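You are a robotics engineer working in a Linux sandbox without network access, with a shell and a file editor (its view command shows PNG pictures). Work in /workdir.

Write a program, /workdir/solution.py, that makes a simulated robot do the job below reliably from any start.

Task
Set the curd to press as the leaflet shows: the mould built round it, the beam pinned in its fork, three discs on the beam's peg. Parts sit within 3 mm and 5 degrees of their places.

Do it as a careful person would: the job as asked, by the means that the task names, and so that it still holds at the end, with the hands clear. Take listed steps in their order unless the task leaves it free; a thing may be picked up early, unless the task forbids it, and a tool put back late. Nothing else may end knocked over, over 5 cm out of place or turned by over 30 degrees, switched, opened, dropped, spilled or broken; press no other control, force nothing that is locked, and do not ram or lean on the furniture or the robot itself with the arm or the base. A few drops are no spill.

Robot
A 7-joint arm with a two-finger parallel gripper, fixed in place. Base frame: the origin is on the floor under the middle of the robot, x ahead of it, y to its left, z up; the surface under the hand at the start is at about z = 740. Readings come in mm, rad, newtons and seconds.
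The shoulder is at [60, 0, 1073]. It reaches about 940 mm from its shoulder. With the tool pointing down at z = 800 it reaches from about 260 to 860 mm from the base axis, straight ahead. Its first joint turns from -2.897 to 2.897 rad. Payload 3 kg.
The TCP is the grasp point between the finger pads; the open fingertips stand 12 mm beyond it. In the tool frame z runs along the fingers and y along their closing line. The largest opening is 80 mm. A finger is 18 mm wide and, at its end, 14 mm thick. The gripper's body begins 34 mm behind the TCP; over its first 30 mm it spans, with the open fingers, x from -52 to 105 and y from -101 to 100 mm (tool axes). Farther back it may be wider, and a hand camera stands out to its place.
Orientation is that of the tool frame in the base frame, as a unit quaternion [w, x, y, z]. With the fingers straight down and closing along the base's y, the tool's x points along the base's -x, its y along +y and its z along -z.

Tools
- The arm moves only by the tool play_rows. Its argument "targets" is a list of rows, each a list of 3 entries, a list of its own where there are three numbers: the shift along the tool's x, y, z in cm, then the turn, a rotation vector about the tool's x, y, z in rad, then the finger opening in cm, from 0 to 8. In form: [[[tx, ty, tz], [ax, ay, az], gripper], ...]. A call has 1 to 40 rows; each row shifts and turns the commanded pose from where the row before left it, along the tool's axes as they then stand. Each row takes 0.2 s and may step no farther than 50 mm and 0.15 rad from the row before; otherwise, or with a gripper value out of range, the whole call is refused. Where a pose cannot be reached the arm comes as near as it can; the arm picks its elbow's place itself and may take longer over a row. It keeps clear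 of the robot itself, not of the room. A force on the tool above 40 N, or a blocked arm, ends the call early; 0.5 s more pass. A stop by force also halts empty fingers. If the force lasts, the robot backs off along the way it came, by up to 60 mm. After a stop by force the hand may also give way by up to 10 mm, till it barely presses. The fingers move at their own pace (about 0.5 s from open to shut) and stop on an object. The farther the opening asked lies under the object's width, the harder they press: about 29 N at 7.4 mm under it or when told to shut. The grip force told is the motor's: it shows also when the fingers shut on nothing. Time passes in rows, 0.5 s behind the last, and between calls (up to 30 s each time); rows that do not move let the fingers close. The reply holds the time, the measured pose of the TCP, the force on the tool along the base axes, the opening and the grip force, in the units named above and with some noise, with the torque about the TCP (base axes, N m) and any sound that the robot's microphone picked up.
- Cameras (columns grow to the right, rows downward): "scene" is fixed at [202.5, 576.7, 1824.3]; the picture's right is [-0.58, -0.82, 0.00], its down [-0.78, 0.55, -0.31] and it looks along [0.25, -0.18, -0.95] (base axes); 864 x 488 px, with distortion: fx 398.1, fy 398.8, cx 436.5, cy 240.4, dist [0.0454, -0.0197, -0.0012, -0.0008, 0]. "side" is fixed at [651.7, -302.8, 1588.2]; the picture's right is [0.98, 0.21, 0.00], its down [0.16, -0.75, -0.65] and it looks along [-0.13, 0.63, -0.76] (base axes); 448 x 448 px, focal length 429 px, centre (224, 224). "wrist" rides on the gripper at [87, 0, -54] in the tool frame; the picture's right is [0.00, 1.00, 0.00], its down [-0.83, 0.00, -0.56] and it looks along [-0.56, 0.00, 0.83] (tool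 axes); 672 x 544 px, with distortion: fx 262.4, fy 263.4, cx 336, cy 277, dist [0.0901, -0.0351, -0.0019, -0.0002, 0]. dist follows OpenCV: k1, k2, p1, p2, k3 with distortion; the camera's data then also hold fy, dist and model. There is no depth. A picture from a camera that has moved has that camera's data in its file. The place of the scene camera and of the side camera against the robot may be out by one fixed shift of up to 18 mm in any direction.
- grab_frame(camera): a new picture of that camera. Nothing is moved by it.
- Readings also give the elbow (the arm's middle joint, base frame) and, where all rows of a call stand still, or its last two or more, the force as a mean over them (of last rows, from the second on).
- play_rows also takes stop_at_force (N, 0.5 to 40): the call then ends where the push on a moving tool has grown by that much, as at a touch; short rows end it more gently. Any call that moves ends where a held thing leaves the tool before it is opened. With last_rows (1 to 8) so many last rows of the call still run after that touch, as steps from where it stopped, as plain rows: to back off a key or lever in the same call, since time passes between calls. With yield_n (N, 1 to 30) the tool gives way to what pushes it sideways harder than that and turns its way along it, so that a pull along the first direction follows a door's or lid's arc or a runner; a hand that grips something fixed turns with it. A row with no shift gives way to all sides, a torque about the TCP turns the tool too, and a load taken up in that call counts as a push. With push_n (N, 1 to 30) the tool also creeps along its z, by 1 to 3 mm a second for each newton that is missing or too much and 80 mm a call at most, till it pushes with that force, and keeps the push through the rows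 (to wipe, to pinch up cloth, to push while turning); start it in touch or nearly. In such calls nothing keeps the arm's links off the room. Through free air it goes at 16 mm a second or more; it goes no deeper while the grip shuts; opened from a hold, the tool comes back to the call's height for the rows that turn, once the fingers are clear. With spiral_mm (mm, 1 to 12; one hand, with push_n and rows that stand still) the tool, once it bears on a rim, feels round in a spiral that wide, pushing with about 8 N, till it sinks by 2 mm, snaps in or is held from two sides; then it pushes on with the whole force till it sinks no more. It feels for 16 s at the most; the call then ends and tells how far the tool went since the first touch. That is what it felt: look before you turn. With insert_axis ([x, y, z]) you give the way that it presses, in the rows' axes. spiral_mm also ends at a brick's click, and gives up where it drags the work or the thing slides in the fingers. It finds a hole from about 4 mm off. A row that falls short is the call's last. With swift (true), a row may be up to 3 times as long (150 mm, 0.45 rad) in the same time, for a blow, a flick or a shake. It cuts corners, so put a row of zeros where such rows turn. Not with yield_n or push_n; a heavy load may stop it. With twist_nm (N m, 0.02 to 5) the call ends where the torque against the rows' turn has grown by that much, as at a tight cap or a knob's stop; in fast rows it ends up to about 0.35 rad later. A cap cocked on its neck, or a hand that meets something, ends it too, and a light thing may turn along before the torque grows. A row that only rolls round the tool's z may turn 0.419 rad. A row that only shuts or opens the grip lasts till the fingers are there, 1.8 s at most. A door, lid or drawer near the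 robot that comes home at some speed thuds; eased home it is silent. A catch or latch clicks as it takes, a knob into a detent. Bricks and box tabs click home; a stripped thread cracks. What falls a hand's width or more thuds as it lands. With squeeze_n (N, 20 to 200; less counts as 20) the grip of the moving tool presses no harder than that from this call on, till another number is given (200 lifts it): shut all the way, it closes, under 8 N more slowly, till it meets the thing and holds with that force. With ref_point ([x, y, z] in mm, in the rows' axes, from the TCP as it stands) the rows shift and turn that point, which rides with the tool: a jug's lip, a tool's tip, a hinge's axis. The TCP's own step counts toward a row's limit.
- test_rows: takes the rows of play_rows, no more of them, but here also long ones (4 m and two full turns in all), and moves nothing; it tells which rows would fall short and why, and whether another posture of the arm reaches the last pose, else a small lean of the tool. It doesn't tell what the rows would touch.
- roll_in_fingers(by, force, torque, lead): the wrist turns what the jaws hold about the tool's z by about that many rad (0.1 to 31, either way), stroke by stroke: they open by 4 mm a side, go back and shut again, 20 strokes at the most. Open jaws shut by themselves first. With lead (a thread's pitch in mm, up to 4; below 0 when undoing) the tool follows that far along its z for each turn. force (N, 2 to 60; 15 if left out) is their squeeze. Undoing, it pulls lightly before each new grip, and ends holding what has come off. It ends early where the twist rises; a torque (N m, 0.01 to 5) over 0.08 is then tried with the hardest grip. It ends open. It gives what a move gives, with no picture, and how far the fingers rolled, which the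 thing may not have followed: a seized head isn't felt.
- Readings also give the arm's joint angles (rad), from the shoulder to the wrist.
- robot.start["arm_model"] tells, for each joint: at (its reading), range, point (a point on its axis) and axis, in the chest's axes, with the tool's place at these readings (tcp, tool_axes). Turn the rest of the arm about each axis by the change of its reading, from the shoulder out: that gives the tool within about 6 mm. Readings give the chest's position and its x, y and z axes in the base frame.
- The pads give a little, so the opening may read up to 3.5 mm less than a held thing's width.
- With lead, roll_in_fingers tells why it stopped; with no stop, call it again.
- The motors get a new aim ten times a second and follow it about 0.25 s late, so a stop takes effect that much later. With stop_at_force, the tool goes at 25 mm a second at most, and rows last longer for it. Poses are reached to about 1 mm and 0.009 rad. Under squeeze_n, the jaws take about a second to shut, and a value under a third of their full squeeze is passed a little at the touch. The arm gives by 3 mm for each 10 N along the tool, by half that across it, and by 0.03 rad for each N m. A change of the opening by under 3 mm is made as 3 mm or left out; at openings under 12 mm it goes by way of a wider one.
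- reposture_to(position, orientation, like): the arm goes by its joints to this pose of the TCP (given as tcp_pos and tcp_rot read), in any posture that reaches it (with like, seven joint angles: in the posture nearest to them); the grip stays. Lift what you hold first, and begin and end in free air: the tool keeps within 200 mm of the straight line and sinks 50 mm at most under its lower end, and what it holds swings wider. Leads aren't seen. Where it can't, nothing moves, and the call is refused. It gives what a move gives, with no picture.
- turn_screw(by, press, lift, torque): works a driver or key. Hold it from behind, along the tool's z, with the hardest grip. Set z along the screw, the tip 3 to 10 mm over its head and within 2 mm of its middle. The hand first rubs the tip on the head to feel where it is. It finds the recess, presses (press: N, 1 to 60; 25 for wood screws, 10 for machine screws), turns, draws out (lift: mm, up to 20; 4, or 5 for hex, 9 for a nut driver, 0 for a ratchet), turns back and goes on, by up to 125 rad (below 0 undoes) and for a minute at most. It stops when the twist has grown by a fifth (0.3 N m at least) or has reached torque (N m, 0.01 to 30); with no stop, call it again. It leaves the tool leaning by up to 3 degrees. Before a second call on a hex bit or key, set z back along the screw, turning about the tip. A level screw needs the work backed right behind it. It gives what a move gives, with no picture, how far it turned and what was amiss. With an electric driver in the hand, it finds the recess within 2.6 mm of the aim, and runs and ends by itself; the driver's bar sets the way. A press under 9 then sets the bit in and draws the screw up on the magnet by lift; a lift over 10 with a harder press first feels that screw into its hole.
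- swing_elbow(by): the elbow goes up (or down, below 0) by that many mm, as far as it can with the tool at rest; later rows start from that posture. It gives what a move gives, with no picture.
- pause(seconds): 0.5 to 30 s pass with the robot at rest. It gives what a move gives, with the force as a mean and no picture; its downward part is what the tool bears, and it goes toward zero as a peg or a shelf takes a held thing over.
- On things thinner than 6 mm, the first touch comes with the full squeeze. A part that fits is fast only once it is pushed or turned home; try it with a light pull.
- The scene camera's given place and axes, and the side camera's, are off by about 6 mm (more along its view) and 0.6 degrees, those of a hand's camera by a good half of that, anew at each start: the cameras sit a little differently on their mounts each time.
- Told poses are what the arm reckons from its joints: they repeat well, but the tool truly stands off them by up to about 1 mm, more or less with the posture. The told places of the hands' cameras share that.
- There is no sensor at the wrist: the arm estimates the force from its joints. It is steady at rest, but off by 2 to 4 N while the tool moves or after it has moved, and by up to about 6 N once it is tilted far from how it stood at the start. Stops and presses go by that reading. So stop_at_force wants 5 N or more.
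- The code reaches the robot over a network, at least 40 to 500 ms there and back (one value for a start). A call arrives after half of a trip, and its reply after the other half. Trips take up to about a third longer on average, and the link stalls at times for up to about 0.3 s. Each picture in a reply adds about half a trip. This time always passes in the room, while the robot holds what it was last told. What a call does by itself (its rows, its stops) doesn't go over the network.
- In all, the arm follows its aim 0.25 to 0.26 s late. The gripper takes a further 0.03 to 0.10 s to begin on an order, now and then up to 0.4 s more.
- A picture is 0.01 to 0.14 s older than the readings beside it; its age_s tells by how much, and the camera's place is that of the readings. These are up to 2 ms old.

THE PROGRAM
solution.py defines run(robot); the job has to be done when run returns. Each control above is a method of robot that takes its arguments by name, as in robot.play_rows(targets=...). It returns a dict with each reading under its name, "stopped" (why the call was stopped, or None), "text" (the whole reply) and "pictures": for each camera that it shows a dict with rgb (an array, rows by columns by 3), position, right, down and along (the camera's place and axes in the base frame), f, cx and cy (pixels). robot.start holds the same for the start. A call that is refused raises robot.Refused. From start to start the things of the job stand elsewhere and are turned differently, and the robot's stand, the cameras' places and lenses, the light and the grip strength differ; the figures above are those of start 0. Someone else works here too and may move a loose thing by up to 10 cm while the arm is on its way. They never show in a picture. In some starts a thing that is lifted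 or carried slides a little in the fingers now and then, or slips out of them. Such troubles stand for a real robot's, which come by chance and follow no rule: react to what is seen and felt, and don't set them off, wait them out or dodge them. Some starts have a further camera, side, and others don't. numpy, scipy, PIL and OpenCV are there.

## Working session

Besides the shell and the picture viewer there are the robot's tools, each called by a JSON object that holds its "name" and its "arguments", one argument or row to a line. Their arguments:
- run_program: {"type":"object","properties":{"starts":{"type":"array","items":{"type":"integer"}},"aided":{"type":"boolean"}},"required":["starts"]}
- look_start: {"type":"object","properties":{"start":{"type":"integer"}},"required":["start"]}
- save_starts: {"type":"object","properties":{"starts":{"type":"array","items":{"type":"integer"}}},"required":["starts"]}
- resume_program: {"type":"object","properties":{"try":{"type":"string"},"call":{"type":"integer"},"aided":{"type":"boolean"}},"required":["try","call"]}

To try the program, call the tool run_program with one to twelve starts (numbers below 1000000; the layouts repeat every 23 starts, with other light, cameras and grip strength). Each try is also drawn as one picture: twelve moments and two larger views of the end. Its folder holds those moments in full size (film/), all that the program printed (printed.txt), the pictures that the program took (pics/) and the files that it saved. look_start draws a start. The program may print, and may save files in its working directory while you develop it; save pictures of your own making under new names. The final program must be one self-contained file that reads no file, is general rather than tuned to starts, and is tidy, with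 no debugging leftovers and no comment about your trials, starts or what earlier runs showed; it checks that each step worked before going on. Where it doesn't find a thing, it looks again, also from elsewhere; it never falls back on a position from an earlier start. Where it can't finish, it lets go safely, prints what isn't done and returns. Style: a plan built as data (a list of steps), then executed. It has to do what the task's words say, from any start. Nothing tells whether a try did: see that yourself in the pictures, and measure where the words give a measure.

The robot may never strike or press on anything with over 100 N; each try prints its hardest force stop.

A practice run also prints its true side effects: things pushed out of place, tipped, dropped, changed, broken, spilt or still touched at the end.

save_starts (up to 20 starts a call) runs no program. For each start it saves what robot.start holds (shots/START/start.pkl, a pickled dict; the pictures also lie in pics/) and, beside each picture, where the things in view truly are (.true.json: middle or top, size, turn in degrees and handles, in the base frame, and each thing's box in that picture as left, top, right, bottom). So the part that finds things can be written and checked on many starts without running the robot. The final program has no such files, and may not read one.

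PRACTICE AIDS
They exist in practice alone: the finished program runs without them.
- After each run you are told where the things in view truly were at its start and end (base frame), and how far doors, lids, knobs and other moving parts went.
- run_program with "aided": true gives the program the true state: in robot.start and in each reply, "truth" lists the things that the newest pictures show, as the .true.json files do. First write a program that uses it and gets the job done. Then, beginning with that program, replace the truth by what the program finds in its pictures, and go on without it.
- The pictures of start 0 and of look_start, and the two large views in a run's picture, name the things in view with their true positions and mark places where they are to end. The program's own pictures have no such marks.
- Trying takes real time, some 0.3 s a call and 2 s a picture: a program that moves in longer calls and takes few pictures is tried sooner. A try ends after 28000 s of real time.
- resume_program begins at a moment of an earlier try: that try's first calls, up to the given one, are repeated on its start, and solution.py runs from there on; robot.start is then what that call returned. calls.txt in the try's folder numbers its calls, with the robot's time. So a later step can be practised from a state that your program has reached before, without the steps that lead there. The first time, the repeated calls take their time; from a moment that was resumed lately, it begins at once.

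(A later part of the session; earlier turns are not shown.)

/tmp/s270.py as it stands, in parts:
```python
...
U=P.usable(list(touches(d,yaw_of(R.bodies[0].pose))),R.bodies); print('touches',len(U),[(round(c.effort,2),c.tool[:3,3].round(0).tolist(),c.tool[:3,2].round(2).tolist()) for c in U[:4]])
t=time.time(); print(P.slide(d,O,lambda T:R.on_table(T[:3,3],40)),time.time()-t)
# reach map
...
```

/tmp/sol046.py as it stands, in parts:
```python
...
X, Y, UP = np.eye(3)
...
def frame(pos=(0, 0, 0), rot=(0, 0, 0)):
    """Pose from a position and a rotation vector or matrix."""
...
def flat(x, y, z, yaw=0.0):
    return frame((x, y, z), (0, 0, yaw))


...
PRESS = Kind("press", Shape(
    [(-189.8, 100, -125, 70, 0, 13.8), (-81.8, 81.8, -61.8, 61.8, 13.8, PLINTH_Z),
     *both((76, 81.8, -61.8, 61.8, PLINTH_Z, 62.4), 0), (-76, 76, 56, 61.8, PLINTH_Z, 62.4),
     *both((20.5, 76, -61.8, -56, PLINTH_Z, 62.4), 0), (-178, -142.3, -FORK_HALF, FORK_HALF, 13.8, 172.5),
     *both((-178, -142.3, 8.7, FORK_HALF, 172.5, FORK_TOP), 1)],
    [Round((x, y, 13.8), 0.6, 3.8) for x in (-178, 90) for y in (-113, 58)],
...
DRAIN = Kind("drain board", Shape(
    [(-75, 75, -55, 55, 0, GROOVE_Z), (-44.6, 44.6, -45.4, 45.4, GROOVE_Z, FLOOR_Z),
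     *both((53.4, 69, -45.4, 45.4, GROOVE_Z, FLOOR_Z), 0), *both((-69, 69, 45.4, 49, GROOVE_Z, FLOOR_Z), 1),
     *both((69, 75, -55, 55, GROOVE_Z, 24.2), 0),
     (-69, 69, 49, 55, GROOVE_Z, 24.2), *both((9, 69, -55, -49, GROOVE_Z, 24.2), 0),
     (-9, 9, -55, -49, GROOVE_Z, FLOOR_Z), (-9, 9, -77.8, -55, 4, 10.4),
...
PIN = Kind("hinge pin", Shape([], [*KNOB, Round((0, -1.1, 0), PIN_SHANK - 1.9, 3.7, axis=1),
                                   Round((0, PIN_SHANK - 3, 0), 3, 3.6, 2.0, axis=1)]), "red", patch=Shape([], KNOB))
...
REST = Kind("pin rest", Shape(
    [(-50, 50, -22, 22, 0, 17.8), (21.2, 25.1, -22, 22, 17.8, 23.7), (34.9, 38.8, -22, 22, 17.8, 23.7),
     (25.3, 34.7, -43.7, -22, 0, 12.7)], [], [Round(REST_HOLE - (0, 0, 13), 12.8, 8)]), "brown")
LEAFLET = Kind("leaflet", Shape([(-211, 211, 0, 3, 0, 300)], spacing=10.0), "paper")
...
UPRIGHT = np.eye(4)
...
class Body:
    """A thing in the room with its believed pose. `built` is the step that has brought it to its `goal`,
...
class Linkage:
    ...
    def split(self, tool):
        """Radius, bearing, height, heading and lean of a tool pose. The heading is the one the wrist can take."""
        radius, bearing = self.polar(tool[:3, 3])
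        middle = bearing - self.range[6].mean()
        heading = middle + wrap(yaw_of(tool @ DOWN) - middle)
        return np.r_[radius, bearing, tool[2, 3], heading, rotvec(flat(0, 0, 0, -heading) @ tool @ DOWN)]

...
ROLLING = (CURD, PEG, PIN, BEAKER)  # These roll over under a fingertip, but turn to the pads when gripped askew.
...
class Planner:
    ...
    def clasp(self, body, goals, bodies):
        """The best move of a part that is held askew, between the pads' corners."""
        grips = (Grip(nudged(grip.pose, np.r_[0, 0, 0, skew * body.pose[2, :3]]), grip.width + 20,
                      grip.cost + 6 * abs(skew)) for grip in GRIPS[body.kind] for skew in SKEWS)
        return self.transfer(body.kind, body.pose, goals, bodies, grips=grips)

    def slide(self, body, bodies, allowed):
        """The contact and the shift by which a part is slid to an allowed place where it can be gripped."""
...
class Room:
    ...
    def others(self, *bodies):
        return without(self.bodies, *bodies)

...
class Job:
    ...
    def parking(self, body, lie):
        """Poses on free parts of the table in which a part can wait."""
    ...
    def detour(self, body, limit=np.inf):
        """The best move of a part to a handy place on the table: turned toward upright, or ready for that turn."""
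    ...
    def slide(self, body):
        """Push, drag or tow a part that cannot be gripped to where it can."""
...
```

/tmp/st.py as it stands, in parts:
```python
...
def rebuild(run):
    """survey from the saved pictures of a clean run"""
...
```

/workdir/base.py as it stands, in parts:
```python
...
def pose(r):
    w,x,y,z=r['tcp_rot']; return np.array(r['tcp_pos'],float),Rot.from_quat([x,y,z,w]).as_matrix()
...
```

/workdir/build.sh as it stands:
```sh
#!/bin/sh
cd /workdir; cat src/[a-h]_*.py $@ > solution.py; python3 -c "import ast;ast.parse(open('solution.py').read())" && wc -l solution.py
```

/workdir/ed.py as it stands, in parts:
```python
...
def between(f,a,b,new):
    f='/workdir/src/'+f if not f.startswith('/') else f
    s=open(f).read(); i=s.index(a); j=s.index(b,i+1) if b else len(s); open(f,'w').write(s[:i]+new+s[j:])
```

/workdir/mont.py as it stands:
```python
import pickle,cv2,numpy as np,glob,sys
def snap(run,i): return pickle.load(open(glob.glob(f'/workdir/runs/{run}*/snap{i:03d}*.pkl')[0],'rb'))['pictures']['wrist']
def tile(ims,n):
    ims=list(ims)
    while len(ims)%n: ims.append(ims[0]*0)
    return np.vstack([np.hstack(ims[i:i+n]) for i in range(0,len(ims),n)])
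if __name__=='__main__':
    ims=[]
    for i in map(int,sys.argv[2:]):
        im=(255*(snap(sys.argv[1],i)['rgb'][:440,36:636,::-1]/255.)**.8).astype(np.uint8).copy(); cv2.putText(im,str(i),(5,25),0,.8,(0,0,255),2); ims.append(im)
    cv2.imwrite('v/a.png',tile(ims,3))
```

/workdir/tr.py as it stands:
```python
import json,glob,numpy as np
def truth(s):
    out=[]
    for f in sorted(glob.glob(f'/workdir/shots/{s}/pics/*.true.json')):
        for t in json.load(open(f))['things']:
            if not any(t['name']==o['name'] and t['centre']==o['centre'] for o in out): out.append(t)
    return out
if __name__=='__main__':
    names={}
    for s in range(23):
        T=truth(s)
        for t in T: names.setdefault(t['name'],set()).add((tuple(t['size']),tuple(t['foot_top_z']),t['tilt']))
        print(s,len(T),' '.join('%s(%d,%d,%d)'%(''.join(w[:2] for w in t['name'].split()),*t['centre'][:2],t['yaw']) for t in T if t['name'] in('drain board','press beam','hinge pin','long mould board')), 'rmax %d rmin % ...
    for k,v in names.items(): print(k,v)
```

```bash
cd /workdir && cat > /tmp/far.py <<'E'
import sys; sys.path.insert(0,'/tmp')
from st import *
run='046_start270'; J=rebuild(run); R=J.room; P=J.planner; L=P.linkage
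R.bodies=[b for b in R.bodies if b.kind in (PRESS,LEAFLET,REST,PIN)]
names=sys.argv[1].split(',')
rng=np.random.default_rng(1)
for name in names:
    k=[v for n,v in KINDS.items() if n.startswith(name)][0]
    for r in map(int,sys.argv[2].split(',')):
        row=[]; t=time.time()
        for yaw in (range(0,360//k.symmetry,30 if k is not DRAIN else 45) if not k.round else (0,)):
            T=flat(60+r*np.cos(.85),r*np.sin(.85),740,.85+rad(yaw+7))@frame(-k.shape.centre*(1,1,0))
            b=Body(k,T); R.bodies.append(b)
            m=J.detour(b)
            if m.grip: row.append('D%.0f'%m.cost)
            elif k in ROLLING and P.clasp(b,J.parking(b,UPRIGHT),R.others(b)).grip: row.append('C')
            else:
                c,s=P.slide(b,R.others(b),lambda T:True)
                row.append('-' if c is None else ('T' if c.opening else 'top' if c.on_top else 'push')+'%.0f'%np.linalg.norm(s))
            R.bodies.remove(b)
        print(k.name,r,row,'%.0fs'%(time.time()-t),flush=True)
E
(timeout 560 ./py /tmp/far.py drain 870,900,930 > /tmp/o1.txt 2>&1 &); timeout 560 ./py /tmp/far.py "pressing b,curd,beaker,disc,pressing p" 830,860,890 > /tmp/o2.txt 2>&1; cat /tmp/o1.txt /tmp/o2.txt
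```

```text
drain board 870 ['D6', 'D7', 'D5', 'D7', 'D6', 'push30', 'D7', 'D7'] 54s
drain board 900 ['D7', 'push30', 'D7', 'D9', 'D8', 'D7', '-', '-'] 75s
drain board 930 ['-', 'D9', '-', '-', '-', '-', '-', '-'] 88s
pressing board 830 ['D4', 'D4', 'top150', 'D4', 'D4', 'top150'] 131s
pressing board 860 ['top150', 'top120', 'top150', 'top150', 'top150', 'top150'] 261s
pressing board 890 ['top150', '-', 'top90', '-', 'top150', '-'] 113s
```

```bash
cd /workdir && pkill -f far.py; grep -n "def touches" -A16 src/f_plan.py && cat > /tmp/e.py <<'E'
from ed import *
between('f_plan.py', "    eye, sides = body.middle", "    lengths = body.shape.hit", '''    eye, inner = body.middle + 1000 * UP, body.pose[:3, :3] * (np.ptp(body.shape.bounds, axis=0) / 2 - 3)
    level = np.delete(inner, np.abs(body.pose[2, :3]).argmax(), axis=1)
    rays = body.middle + list(product((-1, -0.55, 0, 0.55, 1), repeat=2)) @ level.T - eye
''')
E
PYTHONPATH=. python3 /tmp/e.py; (timeout 500 ./py /tmp/far.py drain 930,955 > /tmp/o1.txt 2>&1 &); sed -i '/^# reach map/,$d' /tmp/s270.py; sed -i 's/^t=time.time(); print(P.slide(d,O,lambda T:R.on_table(T\[:3,3\],40)),time.time()-t)/t=time.time(); c,s=P.slide(d,O,lambda T:R.on_table(T[:3,3],40)); print(c and vars(c),s,time.time()-t)/' /tmp/s270.py; ./py /tmp/s270.py; sed -n 98,112p runs/046_start270/calls.txt
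```

```text
128:def touches(body, heading):
129-    """The contacts on top of a part. Low spots are better: pressed on its high side, a leaning part tips or wedges."""
130-    eye, sides = body.middle + 1000 * UP, body.pose[:3, :3] * np.ptp(body.shape.bounds, axis=0)
131-    level = np.delete(sides, np.abs(body.pose[2, :3]).argmax(), axis=1)
132-    rays = body.middle + list(product((-0.45, -0.25, 0, 0.25, 0.45), repeat=2)) @ level.T - eye
133-    lengths = body.shape.hit(apply(inv(body.pose), eye), rays @ body.pose[:3, :3])
134-    spots = np.array([eye + length * ray for length, ray in zip(lengths, rays) if np.isfinite(length)])
135-    for (effort, _, axes, tips), spot in product(stances(heading), spots):
136-        effort += 0.5 + 3 * (body.kind in ROLLING) + np.linalg.norm((spot - eye)[:2]) / 50
137-        effort += (spot[2] - spots[:, 2].min()) / 4
138-        tip = tips[tips[:, 2] < tips[:, 2].min() + 0.1].mean(0)
139-        yield Contact(effort, shifted(axes, spot - tip + 3.5 * UP), on_top=True)
140-
141-
142-def pushes(body, heading):
143-    """The contacts behind a part, to push it toward the heading."""
144-    way, P = flat(0, 0, 0, heading)[:3, 0], apply(body.pose, body.shape.points) - body.middle
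before [657.22559591 593.37457731 740.8959144 ] -105.07653820176516 [646.21435592 596.32598255 752.99598882]
[653.21435592 676.32598255 752.99598882] (np.float64(899.5289841192871), np.float64(0.8506799003744085))
rim 16 True 291.79492481231733
1 [(np.float64(6.59), [72.0, -35.0, 29.0], [0.68, -0.18, -0.71])]
direct inf detour inf 2.7602920532226562
touches 42 [(np.float64(6.58), [600.0, 619.0, 784.0], [-0.18, 0.44, -0.88]), (np.float64(6.37), [668.0, 599.0, 784.0], [-0.0, 0.59, -0.81]), (np.float64(6.43), [601.0, 617.0, 784.0], [-0.22, 0.54, -0.81]), (np.float64(6.71), [668.0, 597.0, 784.0], [-0.0, 0.68, -0.73])]
{'effort': np.float64(6.365885155550737), 'tool': array([[  0.00096962,  -0.99999929,  -0.00069957, 667.97464445],
       [ -0.81096254,  -0.00119564,   0.58509685, 599.36826328],
       [ -0.58509727,   0.        ,  -0.81096312, 783.8016169 ],
       [  0.        ,   0.        ,   0.        ,   1.        ]]), 'on_top': True, 'opening': 0.0} [-34.34206774 -83.19027818   0.        ] 63.23273015022278
98 266.9 s grab_frame
99 274.7 s play_rows
100 275.0 s grab_frame
101 279.1 s play_rows
102 279.4 s grab_frame
103 282.9 s play_rows
104 283.1 s grab_frame
105 313.5 s grab_frame
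106 320.3 s play_rows
107 320.5 s grab_frame
108 325.1 s play_rows
109 325.3 s grab_frame
110 346.3 s play_rows
111 348.3 s play_rows
112 349.7 s play_rows
```

```bash
cd /workdir && echo "CFG['resume']=('/workdir/runs/046_start270/state1.pkl',1); CFG['steps']=2" > /tmp/cfg5.py && ./build.sh dbg.py traces.py /tmp/cfg5.py; cat /tmp/o1.txt
```

```text
2390 solution.py
```

{"name": "resume_program", "arguments": {
  "try": "046_start270",
  "call": 109,
  "aided": true
}}

```text
start 270: the program ran to its end; ended at 507 s after 55 calls; force stops 0; side effects: none; picture: runs/048_start270/film.png
truly, at the start (base frame, mm): whey beaker middle [573.0, 406.0, 762.0], turned 112.0 degrees; drain board middle [647.0, 596.0, 752.0], turned -105.0 degrees; short mould board middle [359.0, 640.0, 779.0], turned -16.0 degrees; short mould board middle [370.0, 676.0, 779.0], turned -16.0 degrees; curd bundle middle [561.0, 133.0, 762.0], turned 13.0 degrees; long mould board middle [381.0, 713.0, 776.0], turned -16.0 degrees; long mould board middle [392.0, 749.0, 776.0], turned -16.0 degrees; pressing board middle [434.0, 187.0, 755.0], turned 15.0 degrees; pressing peg middle [329.0, 138.0, 761.0], turned 110.0 degrees; press beam middle [299.0, 350.0, 774.0], turned -86.0 degrees; hinge pin middle [544.0, -39.0, 762.0], turned -110.0 degrees; iron disc middle [580.0, 267.0, 746.0], turned 133.0 degrees; iron disc middle [471.0, -144.0, 746.0], turned 128.0 degrees; iron disc middle [333.0, -44.0, 746.0], turned 164.0 degrees
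truly, at the end (base frame, mm): whey beaker middle [386.0, 325.0, 768.0], turned 127.0 degrees; drain board middle [469.0, 325.0, 808.0], turned -90.0 degrees; short mould board middle [359.0, 640.0, 779.0], turned -16.0 degrees; short mould board middle [370.0, 676.0, 779.0], turned -16.0 degrees; curd bundle middle [561.0, 133.0, 762.0], turned 13.0 degrees; long mould board middle [381.0, 713.0, 776.0], turned -16.0 degrees; long mould board middle [392.0, 749.0, 776.0], turned -16.0 degrees; pressing board middle [434.0, 187.0, 755.0], turned 15.0 degrees; pressing peg middle [329.0, 138.0, 761.0], turned 110.0 degrees; press beam middle [299.0, 350.0, 774.0], turned -86.0 degrees; hinge pin middle [544.0, -39.0, 762.0], turned -110.0 degrees; iron disc middle [609.0, -151.0, 746.0], turned 132.0 degrees; iron disc middle [471.0, -144.0, 746.0], turned 128.0 degrees; iron disc middle [333.0, -44.0, 746.0], turned 164.0 degrees; leaflet middle [730.0, 174.0, 873.0], turned -90.0 degrees; pin rest middle [553.0, -10.0, 752.0], turned -110.0 degrees
DONE []
```

```bash
cd /workdir; grep -v "# Q\|picture" runs/048_start270/log.txt | cut -c1-210 | head -50; cat /tmp/o1.txt
```

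```text
STEP 1 drain board onto the plinth after call 0
 direct none
 >detour drain board 
 <detour drain board none None
 >slide drain board
 >slide drain board  
 <slide [668.0 599.4 783.8 yaw 90.1 tilt 35.8] top True open 0.0 [-34.34 -83.19   0.  ]
   #1 t359 play 3  -> [364.8 304.2 869.5] F[-0.5  1.3  0.5] w0.0 g15 
   #2 t365 play 26  -> [668.  599.9 865.1] F[-0.7 -1.1  1.5] w0.0 g15 
   #3 t366 play 2  -> [667.9 599.9 865.3] F[-0.6 -1.1  1.8] w0.0 g15 
 >measure drain board 
 <measure [664.7 672.2 740.4 yaw -105.1 tilt 0.1] ev 0.94
   #5 t368 play 5  -> [668.5 598.2 805.1] F[-2.2  0.6  3. ] w0.0 g15 
 >measure drain board 
 <measure [664.7 672.5 740.2 yaw -105.1 tilt 0.1] ev 0.70
   #7 t370 play 2  -> [668.7 598.4 799.4] F[-2.9  1.   1.8] w0.0 g15 
   #8 t372 play 5 {'stop_at_force': 7.0} -> [668.5 598.8 785.5] F[-3.   2.2  1.4] w0.0 g15 
   #9 t375 play 11 {'stop_at_force': 5.0} -> [668.5 598.3 780.3] F[-0.7  1.2  1.2] w0.0 g15 stopped in row 9: F 
   #10 t376 play 2  -> [668.6 598.4 780.1] F[-2.1  0.2  5.6] w0.0 g15 
   #11 t381 play 23 {'stop_at_force': 14} -> [635.3 515.7 779.9] F[-2.2  3.9 12.2] w0.0 g16 
   #12 t384 play 12  -> [634.1 515.3 848.4] F[-0.7  0.3  0.6] w0.0 g15 
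   #13 t386 play 3  -> [634.1 515.3 848.2] F[-0.7  0.1  0.7] w79.9 g0 
 >find drain board  
   #14 t395 play 40  -> [614.3 579.6 989.6] F[ 0.  -0.3  0.3] w79.9 g0 
   #15 t397 play 4  -> [638.2 604.3 969.2] F[-0.5 -1.1  0.7] w79.9 g0 
   #17 t401 play 15  -> [600.1 599.8 969.2] F[-0.6  1.9  1.8] w79.9 g0 
   #19 t409 play 29  -> [636.  532.  961.6] F[-1.2  1.7  0.9] w79.9 g0 
   #21 t413 play 14  -> [577.5 547.7 960.4] F[0.3 2.5 1.7] w79.9 g0 
   #23 t417 play 12  -> [558.4 585.8 961.3] F[-0.9  2.1  0.3] w79.9 g0 
 >fallen drain board 
 <fallen 0.95 [637.6 594.5 739.9 yaw -107.8 tilt 0.0]
 <find True [637.6 594.5 739.9 yaw -107.8 tilt 0.0]
 direct cost 5.0 grip [ 72.   -18.    28.69] lean 25 open 23.7
 >take drain board 
   #25 t450 play 3  -> [558.4 585.8 961.3] F[-0.9  2.2  0.4] w23.9 g0 
   #26 t454 play 16  -> [597.7 528.7 848.8] F[-0.4  0.   0.5] w23.9 g0 
   #27 t455 play 2  -> [597.6 528.8 849. ] F[-0.3  0.   0.7] w23.9 g0 
 >measure drain board 
 <measure [637.3 594.9 740.1 yaw -107.9 tilt 0.1] ev 0.96
   #29 t457 play 4  -> [597.3 528.2 788.7] F[-1.1 -2.   1.7] w23.9 g0 
 >measure drain board 
 <measure [637.1 594.7 740.1 yaw -107.9 tilt 0.1] ev 0.91
   #31 t459 play 2  -> [597.3 529.1 783. ] F[-1.2  0.1  3. ] w23.9 g0 
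   #32 t461 play 5 {'stop_at_force': 7.0} -> [597.3 529.1 769.3] F[-0.4  1.7  2.5] w23.9 g0 
   #33 t462 play 3 {'squeeze_n': 200} -> [597.1 528.8 769.1] F[-0.2  0.7  2.9] w5.7 g29 
   #34 t464 play 6  -> [596.8 529.1 789. ] F[ 0.   0.3 -3.1] w5.7 g29 
 >set_down   
   #35 t467 play 9  -> [596.2 528.5 863.4] F[-0.3 -2.  -0.4] w5.7 g29 
 check_hand True 0.92 still 0.92 change (0.9 -0.2 0.4 | 0.0 -0.1 -0.2) skew@tool (0.0 0.0 0.0 | 0.0 0.0 0.0)
   #37 t473 play 23  -> [461.6 254.  864.3] F[-0.3  0.6  0.6] w5.7 g29 
drain board 930 ['top150', 'D9', 'top150', 'top150', 'top150', 'top90', '-', 'top150'] 187s
drain board 955 ['-', 'top90', '-', '-', '-', '-', '-', '-'] 60s
```

```bash
cd /workdir && cat > /tmp/rad.py <<'E'
import sys; sys.path.insert(0,'/workdir')
from tr import truth
import numpy as np, collections
D=collections.defaultdict(list)
for s in range(23):
    for t in truth(s):
        D[t['name']].append(round(np.hypot(t['centre'][0]-60,t['centre'][1])))
for k,v in D.items(): print(k,len(v),sorted(v)[::-1][:9])
E
./py /tmp/rad.py; sed -i 's/range(0,360\/\/k.symmetry,30 if k is not DRAIN else 45)/range(0,360\/\/k.symmetry,60 if k is not DRAIN else 45)/' /tmp/far.py; (timeout 420 ./py /tmp/far.py "curd" 840,870,900 > /tmp/o1.txt 2>&1 &); timeout 420 ./py /tmp/far.py "beaker,disc,pressing p" 820,850,880 > /tmp/o2.txt 2>&1; cat /tmp/o1.txt /tmp/o2.txt
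```

```text
whey beaker 23 [782, 782, 776, 762, 752, 732, 723, 702, 695]
drain board 23 [887, 874, 867, 842, 838, 837, 830, 820, 818]
short mould board 46 [744, 740, 734, 713, 712, 709, 706, 697, 679]
curd bundle 23 [855, 808, 807, 797, 782, 773, 766, 758, 747]
long mould board 46 [819, 798, 782, 779, 771, 768, 764, 755, 740]
pressing board 23 [861, 861, 843, 832, 822, 815, 814, 796, 769]
pressing peg 23 [819, 815, 803, 789, 789, 783, 754, 729, 699]
press beam 23 [542, 536, 521, 496, 491, 488, 485, 474, 472]
hinge pin 23 [752, 747, 721, 715, 713, 708, 707, 678, 645]
iron disc 69 [796, 795, 790, 765, 761, 759, 751, 739, 733]
pin rest 6 [612, 602, 577, 576, 472, 381]
board rack 4 [686, 648, 645, 450]
curd 840 ['top150', 'C', 'D6'] 86s
beaker 820 ['D3'] 2s
beaker 850 ['D4'] 2s
beaker 880 ['top90'] 45s
disc 820 ['D6'] 2s
disc 850 ['top150'] 59s
disc 880 ['-'] 14s
pressing peg 820 ['D3'] 2s
pressing peg 850 ['D5'] 2s
pressing peg 880 ['top120'] 38s
```

```bash
cd /workdir && pkill -f far.py; ./build.sh && awk 'length>120' solution.py; diff /tmp/sol046.py solution.py; cp solution.py /tmp/sol049.py; cp -r src /tmp/src049
```

```text
2248 solution.py
1271,1273c1271,1273
<     eye, sides = body.middle + 1000 * UP, body.pose[:3, :3] * np.ptp(body.shape.bounds, axis=0)
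<     level = np.delete(sides, np.abs(body.pose[2, :3]).argmax(), axis=1)
<     rays = body.middle + list(product((-0.45, -0.25, 0, 0.25, 0.45), repeat=2)) @ level.T - eye
---
>     eye, inner = body.middle + 1000 * UP, body.pose[:3, :3] * (np.ptp(body.shape.bounds, axis=0) / 2 - 3)
>     level = np.delete(inner, np.abs(body.pose[2, :3]).argmax(), axis=1)
>     rays = body.middle + list(product((-1, -0.55, 0, 0.55, 1), repeat=2)) @ level.T - eye
```

{"name": "run_program", "arguments": {
  "starts": [273,274,275,276,277,278,279,280,281,282],
  "aided": false
}}

```text
start 273: the program ran to its end; ended at 904 s after 453 calls; force stops 0; side effects: none; picture: runs/049_start273/film.png
truly, at the start (base frame, mm): whey beaker middle [570.0, 341.0, 762.0], turned 131.0 degrees; drain board middle [326.0, 786.0, 752.0], turned 43.0 degrees; short mould board middle [175.0, 604.0, 779.0], turned 45.0 degrees; short mould board middle [148.0, 630.0, 779.0], turned 45.0 degrees; curd bundle middle [775.0, 375.0, 762.0], turned -27.0 degrees; long mould board middle [121.0, 657.0, 776.0], turned 45.0 degrees; long mould board middle [94.0, 684.0, 776.0], turned 45.0 degrees; pressing board middle [647.0, 434.0, 755.0], turned -134.0 degrees; pressing peg middle [641.0, 534.0, 761.0], turned 77.0 degrees; press beam middle [276.0, 420.0, 774.0], turned -46.0 degrees; hinge pin middle [648.0, 238.0, 762.0], turned -84.0 degrees; iron disc middle [497.0, 287.0, 746.0], turned -143.0 degrees; iron disc middle [697.0, 94.0, 746.0], turned -150.0 degrees; iron disc middle [584.0, 142.0, 746.0], turned 171.0 degrees
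truly, at the end (base frame, mm): whey beaker middle [398.0, 432.0, 768.0], turned 165.0 degrees; drain board middle [455.0, 492.0, 808.0], turned -45.0 degrees; short mould board middle [498.0, 464.0, 835.0], turned 45.0 degrees; short mould board middle [428.0, 534.0, 835.0], turned -135.0 degrees; curd bundle middle [462.0, 500.0, 831.0], turned 135.0 degrees; long mould board middle [485.0, 522.0, 839.0], turned 135.0 degrees; long mould board middle [440.0, 476.0, 839.0], turned 135.0 degrees; pressing board middle [463.0, 499.0, 868.0], turned -45.0 degrees; pressing peg middle [463.0, 499.0, 891.0], turned 62.0 degrees; press beam middle [453.0, 509.0, 947.0], turned -45.0 degrees; hinge pin middle [345.0, 607.0, 925.0], turned -45.0 degrees; iron disc middle [552.0, 410.0, 963.0], turned -128.0 degrees; iron disc middle [552.0, 410.0, 951.0], turned -120.0 degrees; iron disc middle [551.0, 410.0, 939.0], turned -114.0 degrees; pin rest middle [644.0, 268.0, 752.0], turned -84.0 degrees
The curd is set to press.

start 274: the program ran to its end; ended at 1103 s after 491 calls; force stops 0; side effects: none; picture: runs/049_start274/film.png
truly, at the start (base frame, mm): whey beaker middle [560.0, 593.0, 762.0], turned 57.0 degrees; drain board middle [263.0, 817.0, 752.0], turned -71.0 degrees; short mould board middle [100.0, 712.0, 779.0], turned 56.0 degrees; short mould board middle [69.0, 734.0, 779.0], turned 56.0 degrees; curd bundle middle [456.0, 674.0, 762.0], turned 67.0 degrees; long mould board middle [38.0, 755.0, 776.0], turned 56.0 degrees; long mould board middle [6.0, 777.0, 776.0], turned 56.0 degrees; pressing board middle [698.0, 298.0, 755.0], turned 72.0 degrees; pressing peg middle [531.0, 516.0, 761.0], turned 81.0 degrees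; press beam middle [225.0, 510.0, 774.0], turned -40.0 degrees; hinge pin middle [593.0, 240.0, 762.0], turned -33.0 degrees; iron disc middle [648.0, 166.0, 746.0], turned -31.0 degrees; iron disc middle [619.0, 474.0, 746.0], turned 152.0 degrees; iron disc middle [444.0, 373.0, 746.0], turned -25.0 degrees; pin rest middle [567.0, 256.0, 752.0], turned -33.0 degrees
truly, at the end (base frame, mm): whey beaker middle [327.0, 503.0, 768.0], turned 57.0 degrees; drain board middle [384.0, 562.0, 808.0], turned -45.0 degrees; short mould board middle [428.0, 536.0, 835.0], turned 45.0 degrees; short mould board middle [358.0, 605.0, 835.0], turned 45.0 degrees; curd bundle middle [392.0, 571.0, 831.0], turned 135.0 degrees; long mould board middle [416.0, 593.0, 839.0], turned 135.0 degrees; long mould board middle [370.0, 547.0, 839.0], turned 135.0 degrees; pressing board middle [392.0, 570.0, 868.0], turned 135.0 degrees; pressing peg middle [392.0, 571.0, 891.0], turned 125.0 degrees; press beam middle [383.0, 580.0, 947.0], turned -45.0 degrees; hinge pin middle [274.0, 678.0, 925.0], turned -45.0 degrees; iron disc middle [482.0, 481.0, 939.0], turned 44.0 degrees; iron disc middle [482.0, 481.0, 963.0], turned -73.0 degrees; iron disc middle [482.0, 481.0, 951.0], turned -25.0 degrees; pin rest middle [566.0, 257.0, 752.0], turned -34.0 degrees; leaflet middle [740.0, 697.0, 873.0], turned -39.0 degrees
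The curd is set to press.

start 275: the program ran to its end; ended at 1114 s after 533 calls; force stops 0; side effects: none; picture: runs/049_start275/film.png
truly, at the start (base frame, mm): whey beaker middle [683.0, 196.0, 762.0], turned -118.0 degrees; drain board middle [266.0, 849.0, 752.0], turned -132.0 degrees; short mould board middle [256.0, 601.0, 779.0], turned 40.0 degrees; short mould board middle [231.0, 630.0, 779.0], turned 40.0 degrees; curd bundle middle [595.0, 350.0, 762.0], turned -98.0 degrees; long mould board middle [207.0, 660.0, 776.0], turned 40.0 degrees; long mould board middle [183.0, 689.0, 776.0], turned 40.0 degrees; pressing board middle [691.0, 486.0, 755.0], turned -13.0 degrees; pressing peg middle [492.0, 253.0, 761.0], turned 173.0 degrees; press beam middle [350.0, 337.0, 774.0], turned -44.0 degrees; hinge pin middle [765.0, 262.0, 762.0], turned -43.0 degrees; iron disc middle [584.0, 598.0, 746.0], turned 46.0 degrees; iron disc middle [542.0, 190.0, 746.0], turned 174.0 degrees; iron disc middle [618.0, 135.0, 746.0], turned -79.0 degrees
truly, at the end (base frame, mm): whey beaker middle [433.0, 398.0, 768.0], turned -88.0 degrees; drain board middle [490.0, 455.0, 808.0], turned -45.0 degrees; short mould board middle [532.0, 428.0, 835.0], turned 45.0 degrees; short mould board middle [463.0, 497.0, 835.0], turned 45.0 degrees; curd bundle middle [498.0, 463.0, 831.0], turned -45.0 degrees; long mould board middle [520.0, 485.0, 839.0], turned 135.0 degrees; long mould board middle [474.0, 440.0, 839.0], turned 135.0 degrees; pressing board middle [498.0, 463.0, 868.0], turned -45.0 degrees; pressing peg middle [498.0, 462.0, 891.0], turned -172.0 degrees; press beam middle [488.0, 474.0, 947.0], turned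 -45.0 degrees; hinge pin middle [381.0, 571.0, 925.0], turned -45.0 degrees; iron disc middle [586.0, 374.0, 951.0], turned 154.0 degrees; iron disc middle [587.0, 374.0, 963.0], turned -170.0 degrees; iron disc middle [587.0, 374.0, 939.0], turned -5.0 degrees; pin rest middle [742.0, 281.0, 752.0], turned -43.0 degrees; leaflet middle [825.0, 625.0, 873.0], turned -46.0 degrees
The curd is set to press.

start 276: the program ran to its end; ended at 1107 s after 491 calls; force stops 0; side effects: none; picture: runs/049_start276/film.png
truly, at the start (base frame, mm): whey beaker middle [741.0, 32.0, 762.0], turned 118.0 degrees; drain board middle [441.0, 723.0, 752.0], turned -19.0 degrees; short mould board middle [319.0, 559.0, 779.0], turned 43.0 degrees; short mould board middle [293.0, 587.0, 779.0], turned 43.0 degrees; curd bundle middle [640.0, 294.0, 762.0], turned -175.0 degrees; long mould board middle [267.0, 614.0, 776.0], turned 43.0 degrees; long mould board middle [241.0, 642.0, 776.0], turned 43.0 degrees; pressing board middle [832.0, 282.0, 755.0], turned -144.0 degrees; pressing peg middle [634.0, 533.0, 761.0], turned 151.0 degrees; press beam middle [389.0, 357.0, 774.0], turned -52.0 degrees; hinge pin middle [757.0, 185.0, 762.0], turned -28.0 degrees; iron disc middle [731.0, 367.0, 746.0], turned -48.0 degrees; iron disc middle [614.0, 125.0, 746.0], turned -11.0 degrees; iron disc middle [551.0, 204.0, 746.0], turned 179.0 degrees; board rack middle [280.0, 600.0, 750.0], turned 43.0 degrees
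truly, at the end (base frame, mm): whey beaker middle [468.0, 361.0, 768.0], turned 163.0 degrees; drain board middle [525.0, 420.0, 808.0], turned -45.0 degrees; short mould board middle [567.0, 393.0, 835.0], turned 45.0 degrees; short mould board middle [498.0, 462.0, 835.0], turned 45.0 degrees; curd bundle middle [534.0, 428.0, 831.0], turned 135.0 degrees; long mould board middle [556.0, 450.0, 839.0], turned -45.0 degrees; long mould board middle [511.0, 405.0, 839.0], turned -45.0 degrees; pressing board middle [534.0, 429.0, 868.0], turned 135.0 degrees; pressing peg middle [534.0, 428.0, 891.0], turned 1.0 degrees; press beam middle [524.0, 438.0, 947.0], turned -45.0 degrees; hinge pin middle [416.0, 536.0, 925.0], turned -45.0 degrees; iron disc middle [622.0, 339.0, 963.0], turned -121.0 degrees; iron disc middle [623.0, 339.0, 939.0], turned 64.0 degrees; iron disc middle [623.0, 340.0, 951.0], turned -166.0 degrees; pin rest middle [730.0, 197.0, 752.0], turned -28.0 degrees; leaflet middle [901.0, 526.0, 873.0], turned -61.0 degrees
The curd is set to press.

start 277: the program ran to its end; ended at 2501 s after 852 calls; force stops 0; side effects: none; picture: runs/049_start277/film.png
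truly, at the start (base frame, mm): whey beaker middle [499.0, 403.0, 762.0], turned 168.0 degrees; drain board middle [449.0, 570.0, 752.0], turned -172.0 degrees; short mould board middle [267.0, 323.0, 779.0], turned 45.0 degrees; short mould board middle [240.0, 349.0, 779.0], turned 45.0 degrees; curd bundle middle [802.0, 84.0, 762.0], turned 125.0 degrees; long mould board middle [212.0, 376.0, 776.0], turned 45.0 degrees; long mould board middle [185.0, 403.0, 776.0], turned 45.0 degrees; pressing board middle [754.0, -93.0, 755.0], turned -165.0 degrees; pressing peg middle [596.0, 97.0, 761.0], turned -127.0 degrees; press beam middle [367.0, 123.0, 774.0], turned -43.0 degrees; hinge pin middle [639.0, -60.0, 762.0], turned -68.0 degrees; iron disc middle [544.0, 44.0, 746.0], turned -44.0 degrees; iron disc middle [684.0, 131.0, 746.0], turned 98.0 degrees; iron disc middle [776.0, -227.0, 746.0], turned 105.0 degrees; board rack middle [226.0, 363.0, 750.0], turned 45.0 degrees
truly, at the end (base frame, mm): whey beaker middle [468.0, 149.0, 768.0], turned -138.0 degrees; drain board middle [527.0, 208.0, 808.0], turned -45.0 degrees; short mould board middle [570.0, 181.0, 835.0], turned 45.0 degrees; short mould board middle [501.0, 251.0, 835.0], turned 45.0 degrees; curd bundle middle [535.0, 215.0, 831.0], turned 135.0 degrees; long mould board middle [513.0, 193.0, 839.0], turned -45.0 degrees; long mould board middle [558.0, 238.0, 839.0], turned -45.0 degrees; pressing board middle [535.0, 215.0, 868.0], turned -45.0 degrees; pressing peg middle [535.0, 215.0, 891.0], turned -73.0 degrees; press beam middle [524.0, 226.0, 947.0], turned -45.0 degrees; hinge pin middle [416.0, 324.0, 925.0], turned -45.0 degrees; iron disc middle [623.0, 127.0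, 939.0], turned 27.0 degrees; iron disc middle [623.0, 127.0, 963.0], turned 157.0 degrees; iron disc middle [623.0, 127.0, 951.0], turned -151.0 degrees; pin rest middle [623.0, -30.0, 752.0], turned -65.0 degrees; leaflet middle [748.0, 371.0, 873.0], turned -44.0 degrees
The curd is set to press.

start 278: the program ran to its end; ended at 1180 s after 471 calls; force stops 0; side effects: none; picture: runs/049_start278/film.png
truly, at the start (base frame, mm): whey beaker middle [580.0, 515.0, 762.0], turned 23.0 degrees; drain board middle [298.0, 766.0, 752.0], turned 29.0 degrees; short mould board middle [105.0, 624.0, 779.0], turned 47.0 degrees; short mould board middle [77.0, 650.0, 779.0], turned 47.0 degrees; curd bundle middle [424.0, 629.0, 762.0], turned 144.0 degrees; long mould board middle [49.0, 676.0, 776.0], turned 47.0 degrees; long mould board middle [21.0, 702.0, 776.0], turned 47.0 degrees; pressing board middle [514.0, 414.0, 755.0], turned -133.0 degrees; pressing peg middle [636.0, 140.0, 761.0], turned -115.0 degrees; press beam middle [221.0, 464.0, 774.0], turned -44.0 degrees; hinge pin middle [602.0, 218.0, 762.0], turned -55.0 degrees; iron disc middle [664.0, 351.0, 746.0], turned 151.0 degrees; iron disc middle [526.0, 170.0, 746.0], turned -27.0 degrees; iron disc middle [444.0, 306.0, 746.0], turned 163.0 degrees
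truly, at the end (base frame, mm): whey beaker middle [327.0, 433.0, 768.0], turned 38.0 degrees; drain board middle [384.0, 491.0, 808.0], turned -45.0 degrees; short mould board middle [358.0, 535.0, 835.0], turned 45.0 degrees; short mould board middle [427.0, 466.0, 835.0], turned 45.0 degrees; curd bundle middle [392.0, 500.0, 831.0], turned -44.0 degrees; long mould board middle [416.0, 523.0, 839.0], turned 135.0 degrees; long mould board middle [370.0, 478.0, 839.0], turned 135.0 degrees; pressing board middle [392.0, 500.0, 868.0], turned 135.0 degrees; pressing peg middle [392.0, 499.0, 891.0], turned -70.0 degrees; press beam middle [382.0, 509.0, 947.0], turned -45.0 degrees; hinge pin middle [275.0, 607.0, 925.0], turned -45.0 degrees; iron disc middle [481.0, 411.0, 963.0], turned -150.0 degrees; iron disc middle [482.0, 411.0, 939.0], turned -12.0 degrees; iron disc middle [482.0, 411.0, 951.0], turned 163.0 degrees; pin rest middle [583.0, 241.0, 752.0], turned -55.0 degrees; leaflet middle [710.0, 613.0, 873.0], turned -48.0 degrees
The curd is set to press.

start 279: the program ran to its end; ended at 1196 s after 522 calls; force stops 0; side effects: none; picture: runs/049_start279/film.png
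truly, at the start (base frame, mm): whey beaker middle [740.0, 54.0, 762.0], turned -60.0 degrees; drain board middle [616.0, 476.0, 752.0], turned -9.0 degrees; short mould board middle [428.0, 485.0, 779.0], turned 5.0 degrees; short mould board middle [424.0, 523.0, 779.0], turned 5.0 degrees; curd bundle middle [658.0, 175.0, 762.0], turned 99.0 degrees; long mould board middle [421.0, 560.0, 776.0], turned 5.0 degrees; long mould board middle [417.0, 598.0, 776.0], turned 5.0 degrees; pressing board middle [629.0, -96.0, 755.0], turned 40.0 degrees; pressing peg middle [356.0, -268.0, 761.0], turned -125.0 degrees; press beam middle [342.0, 283.0, 774.0], turned -90.0 degrees; hinge pin middle [427.0, -163.0, 762.0], turned -71.0 degrees; iron disc middle [376.0, -20.0, 746.0], turned 54.0 degrees; iron disc middle [507.0, -1.0, 746.0], turned -33.0 degrees; iron disc middle [478.0, -253.0, 746.0], turned -53.0 degrees
truly, at the end (base frame, mm): whey beaker middle [437.0, 175.0, 768.0], turned -45.0 degrees; drain board middle [519.0, 176.0, 808.0], turned -90.0 degrees; short mould board middle [531.0, 225.0, 835.0], turned 0.0 degrees; short mould board middle [530.0, 126.0, 835.0], turned 0.0 degrees; curd bundle middle [531.0, 176.0, 831.0], turned 90.0 degrees; long mould board middle [563.0, 176.0, 839.0], turned 90.0 degrees; long mould board middle [499.0, 176.0, 839.0], turned 90.0 degrees; pressing board middle [532.0, 177.0, 868.0], turned 90.0 degrees; pressing peg middle [532.0, 177.0, 891.0], turned -64.0 degrees; press beam middle [530.0, 190.0, 947.0], turned -90.0 degrees; hinge pin middle [523.0, 335.0, 925.0], turned -89.0 degrees; iron disc middle [530.0, 50.0, 963.0], turned 69.0 degrees; iron disc middle [531.0, 50.0, 939.0], turned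 -68.0 degrees; iron disc middle [530.0, 50.0, 951.0], turned -24.0 degrees; pin rest middle [416.0, -135.0, 752.0], turned -71.0 degrees
The curd is set to press.

start 280: the program ran to its end; ended at 896 s after 441 calls; force stops 0; side effects: none; picture: runs/049_start280/film.png
truly, at the start (base frame, mm): whey beaker middle [493.0, 314.0, 762.0], turned 50.0 degrees; drain board middle [247.0, 779.0, 752.0], turned 56.0 degrees; short mould board middle [150.0, 609.0, 779.0], turned 49.0 degrees; short mould board middle [121.0, 634.0, 779.0], turned 49.0 degrees; curd bundle middle [674.0, 418.0, 762.0], turned -105.0 degrees; long mould board middle [92.0, 659.0, 776.0], turned 49.0 degrees; long mould board middle [63.0, 684.0, 776.0], turned 49.0 degrees; pressing board middle [524.0, 138.0, 755.0], turned -153.0 degrees; pressing peg middle [606.0, 111.0, 761.0], turned -30.0 degrees; press beam middle [246.0, 370.0, 774.0], turned -45.0 degrees; hinge pin middle [593.0, 231.0, 762.0], turned -61.0 degrees; iron disc middle [706.0, 294.0, 746.0], turned 147.0 degrees; iron disc middle [577.0, 499.0, 746.0], turned -35.0 degrees; iron disc middle [550.0, 391.0, 746.0], turned -38.0 degrees; pin rest middle [577.0, 256.0, 752.0], turned -61.0 degrees
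truly, at the end (base frame, mm): whey beaker middle [326.0, 433.0, 768.0], turned 79.0 degrees; drain board middle [384.0, 489.0, 808.0], turned -45.0 degrees; short mould board middle [427.0, 463.0, 835.0], turned 45.0 degrees; short mould board middle [357.0, 532.0, 835.0], turned 45.0 degrees; curd bundle middle [392.0, 498.0, 831.0], turned -45.0 degrees; long mould board middle [415.0, 520.0, 839.0], turned 135.0 degrees; long mould board middle [369.0, 475.0, 839.0], turned 135.0 degrees; pressing board middle [391.0, 497.0, 868.0], turned -45.0 degrees; pressing peg middle [392.0, 498.0, 891.0], turned 15.0 degrees; press beam middle [382.0, 509.0, 947.0], turned -45.0 degrees; hinge pin middle [274.0, 607.0, 925.0], turned -45.0 degrees; iron disc middle [481.0, 410.0, 939.0], turned -139.0 degrees; iron disc middle [480.0, 411.0, 951.0], turned -5.0 degrees; iron disc middle [480.0, 410.0, 963.0], turned -53.0 degrees; pin rest middle [577.0, 256.0, 752.0], turned -61.0 degrees
The curd is set to press.

start 281: the program ran to its end; ended at 1619 s after 672 calls; force stops 0; side effects: none; picture: runs/049_start281/film.png
truly, at the start (base frame, mm): whey beaker middle [703.0, 408.0, 762.0], turned -59.0 degrees; drain board middle [384.0, 748.0, 752.0], turned -15.0 degrees; short mould board middle [267.0, 587.0, 779.0], turned 44.0 degrees; short mould board middle [241.0, 615.0, 779.0], turned 44.0 degrees; curd bundle middle [805.0, 314.0, 762.0], turned -78.0 degrees; long mould board middle [214.0, 642.0, 776.0], turned 44.0 degrees; long mould board middle [188.0, 669.0, 776.0], turned 44.0 degrees; pressing board middle [741.0, 527.0, 755.0], turned 163.0 degrees; pressing peg middle [795.0, 167.0, 761.0], turned -77.0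 degrees; press beam middle [417.0, 380.0, 774.0], turned -38.0 degrees; hinge pin middle [731.0, 247.0, 762.0], turned -45.0 degrees; iron disc middle [562.0, 610.0, 746.0], turned 112.0 degrees; iron disc middle [609.0, 321.0, 746.0], turned 102.0 degrees; iron disc middle [650.0, 139.0, 746.0], turned 107.0 degrees
truly, at the end (base frame, mm): whey beaker middle [468.0, 432.0, 768.0], turned -26.0 degrees; drain board middle [526.0, 490.0, 808.0], turned -45.0 degrees; short mould board middle [569.0, 464.0, 835.0], turned 45.0 degrees; short mould board middle [499.0, 533.0, 835.0], turned 45.0 degrees; curd bundle middle [535.0, 498.0, 831.0], turned 135.0 degrees; long mould board middle [557.0, 521.0, 839.0], turned 135.0 degrees; long mould board middle [511.0, 475.0, 839.0], turned 135.0 degrees; pressing board middle [534.0, 497.0, 868.0], turned 135.0 degrees; pressing peg middle [534.0, 497.0, 891.0], turned -46.0 degrees; press beam middle [523.0, 509.0, 947.0], turned -45.0 degrees; hinge pin middle [415.0, 607.0, 925.0], turned -45.0 degrees; iron disc middle [623.0, 411.0, 963.0], turned 97.0 degrees; iron disc middle [623.0, 411.0, 951.0], turned 72.0 degrees; iron disc middle [622.0, 411.0, 939.0], turned 47.0 degrees; pin rest middle [708.0, 267.0, 752.0], turned -45.0 degrees; leaflet middle [889.0, 634.0, 873.0], turned -49.0 degrees
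The curd is set to press.

start 282: the program ran to its end; ended at 1137 s after 555 calls; force stops 1, the hardest at 40 N; side effects: none; picture: runs/049_start282/film.png
truly, at the start (base frame, mm): whey beaker middle [473.0, 628.0, 762.0], turned -26.0 degrees; drain board middle [348.0, 818.0, 752.0], turned -64.0 degrees; short mould board middle [172.0, 654.0, 779.0], turned 20.0 degrees; short mould board middle [159.0, 690.0, 779.0], turned 20.0 degrees; curd bundle middle [642.0, 463.0, 762.0], turned 158.0 degrees; long mould board middle [146.0, 726.0, 776.0], turned 20.0 degrees; long mould board middle [133.0, 761.0, 776.0], turned 20.0 degrees; pressing board middle [823.0, 359.0, 755.0], turned -33.0 degrees; pressing peg middle [592.0, 583.0, 761.0], turned -89.0 degrees; press beam middle [376.0, 353.0, 774.0], turned -43.0 degrees; hinge pin middle [715.0, 265.0, 762.0], turned -47.0 degrees; iron disc middle [740.0, 118.0, 746.0], turned 169.0 degrees; iron disc middle [547.0, 203.0, 746.0], turned 5.0 degrees; iron disc middle [525.0, 339.0, 746.0], turned -163.0 degrees
truly, at the end (base frame, mm): whey beaker middle [397.0, 433.0, 768.0], turned -176.0 degrees; drain board middle [456.0, 490.0, 808.0], turned -45.0 degrees; short mould board middle [498.0, 464.0, 835.0], turned 45.0 degrees; short mould board middle [429.0, 533.0, 835.0], turned 45.0 degrees; curd bundle middle [464.0, 498.0, 831.0], turned 135.0 degrees; long mould board middle [486.0, 521.0, 839.0], turned 135.0 degrees; long mould board middle [441.0, 475.0, 839.0], turned 135.0 degrees; pressing board middle [463.0, 498.0, 868.0], turned -45.0 degrees; pressing peg middle [463.0, 498.0, 891.0], turned 92.0 degrees; press beam middle [453.0, 509.0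, 947.0], turned -45.0 degrees; hinge pin middle [345.0, 607.0, 925.0], turned -44.0 degrees; iron disc middle [553.0, 411.0, 951.0], turned -156.0 degrees; iron disc middle [552.0, 411.0, 939.0], turned -25.0 degrees; iron disc middle [553.0, 411.0, 963.0], turned -179.0 degrees; pin rest middle [694.0, 286.0, 752.0], turned -47.0 degrees; leaflet middle [811.0, 637.0, 873.0], turned -39.0 degrees
The curd is set to press.
```

```bash
cd /workdir; cmp solution.py /tmp/sol049.py && cmp solution.py runs/049_start282/solution.py && echo same; for s in 273 274 275 276 277 278 279 280 281 282; do echo -n "$s long thinking gaps at calls: "; awk '{ if (NR>1 && $2-p>18) printf "%s(%s) ", $1, substr($3,1,4); p=$2 }' runs/049_start$s/calls.txt; echo; done; head -3 runs/049_start282/calls.txt; grep -v "play_rows$\|grab_frame$\|swing_elbow$" runs/049_start282/calls.txt | head; ls runs/049_start282/film | head -20; ls runs/049_start282/pics | head -5; grep -n "def grabs" -A6 dev.py; rm -f v/a.png; ./py - <<'E'
import cv2, numpy as np
ims=[]
for s in range(273,283):
    im=cv2.imread(f'/workdir/runs/049_start{s}/film.png'); h,w=im.shape[:2]
    c=cv2.resize(im[600:,:],(800,250),interpolation=cv2.INTER_AREA); cv2.putText(c,str(s),(4,22),0,.8,(0,255,255),2); ims.append(c)
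cv2.imwrite('/workdir/v/a.png',np.vstack([np.hstack(ims[i:i+2]) for i in range(0,10,2)]))
E
```

```text
same
273 long thinking gaps at calls: 31(s) 367(s) 
274 long thinking gaps at calls: 32(s) 56(s) 406(s) 
275 long thinking gaps at calls: 34(s) 60(s) 88(s) 449(s) 
276 long thinking gaps at calls: 30(s) 78(s) 406(s) 
277 long thinking gaps at calls: 26(s) 35(s) 62(s) 86(s) 114(s) 406(s) 411(s) 436(s) 462(s) 490(s) 579(s) 612(s) 645(s) 799(s) 826(s) 
278 long thinking gaps at calls: 32(s) 60(s) 388(s) 
279 long thinking gaps at calls: 31(s) 78(s) 133(s) 435(s) 
280 long thinking gaps at calls: 32(s) 354(s) 
281 long thinking gaps at calls: 30(s) 80(s) 108(s) 130(s) 459(s) 582(s) 
282 long thinking gaps at calls: 30(s) 265(s) 301(s) 463(s) 
1 1.2 s play_rows
2 7.2 s play_rows
3 7.2 s grab_frame
00_0s.png
01_36s.png
02_105s.png
03_152s.png
04_190s.png
05_275s.png
06_343s.png
07_477s.png
08_599s.png
09_859s.png
10_1024s.png
11_1137s.png
000_scene.json
000_scene.png
000_side.json
000_side.png
000_wrist.json
63:def grabs(run):
64-    N=[int(l.split()[0]) for l in open(f'/workdir/runs/{run}/calls.txt') if 'grab_frame' in l]
65-    return dict(zip(N,wrist_files(run)[1:]))
```

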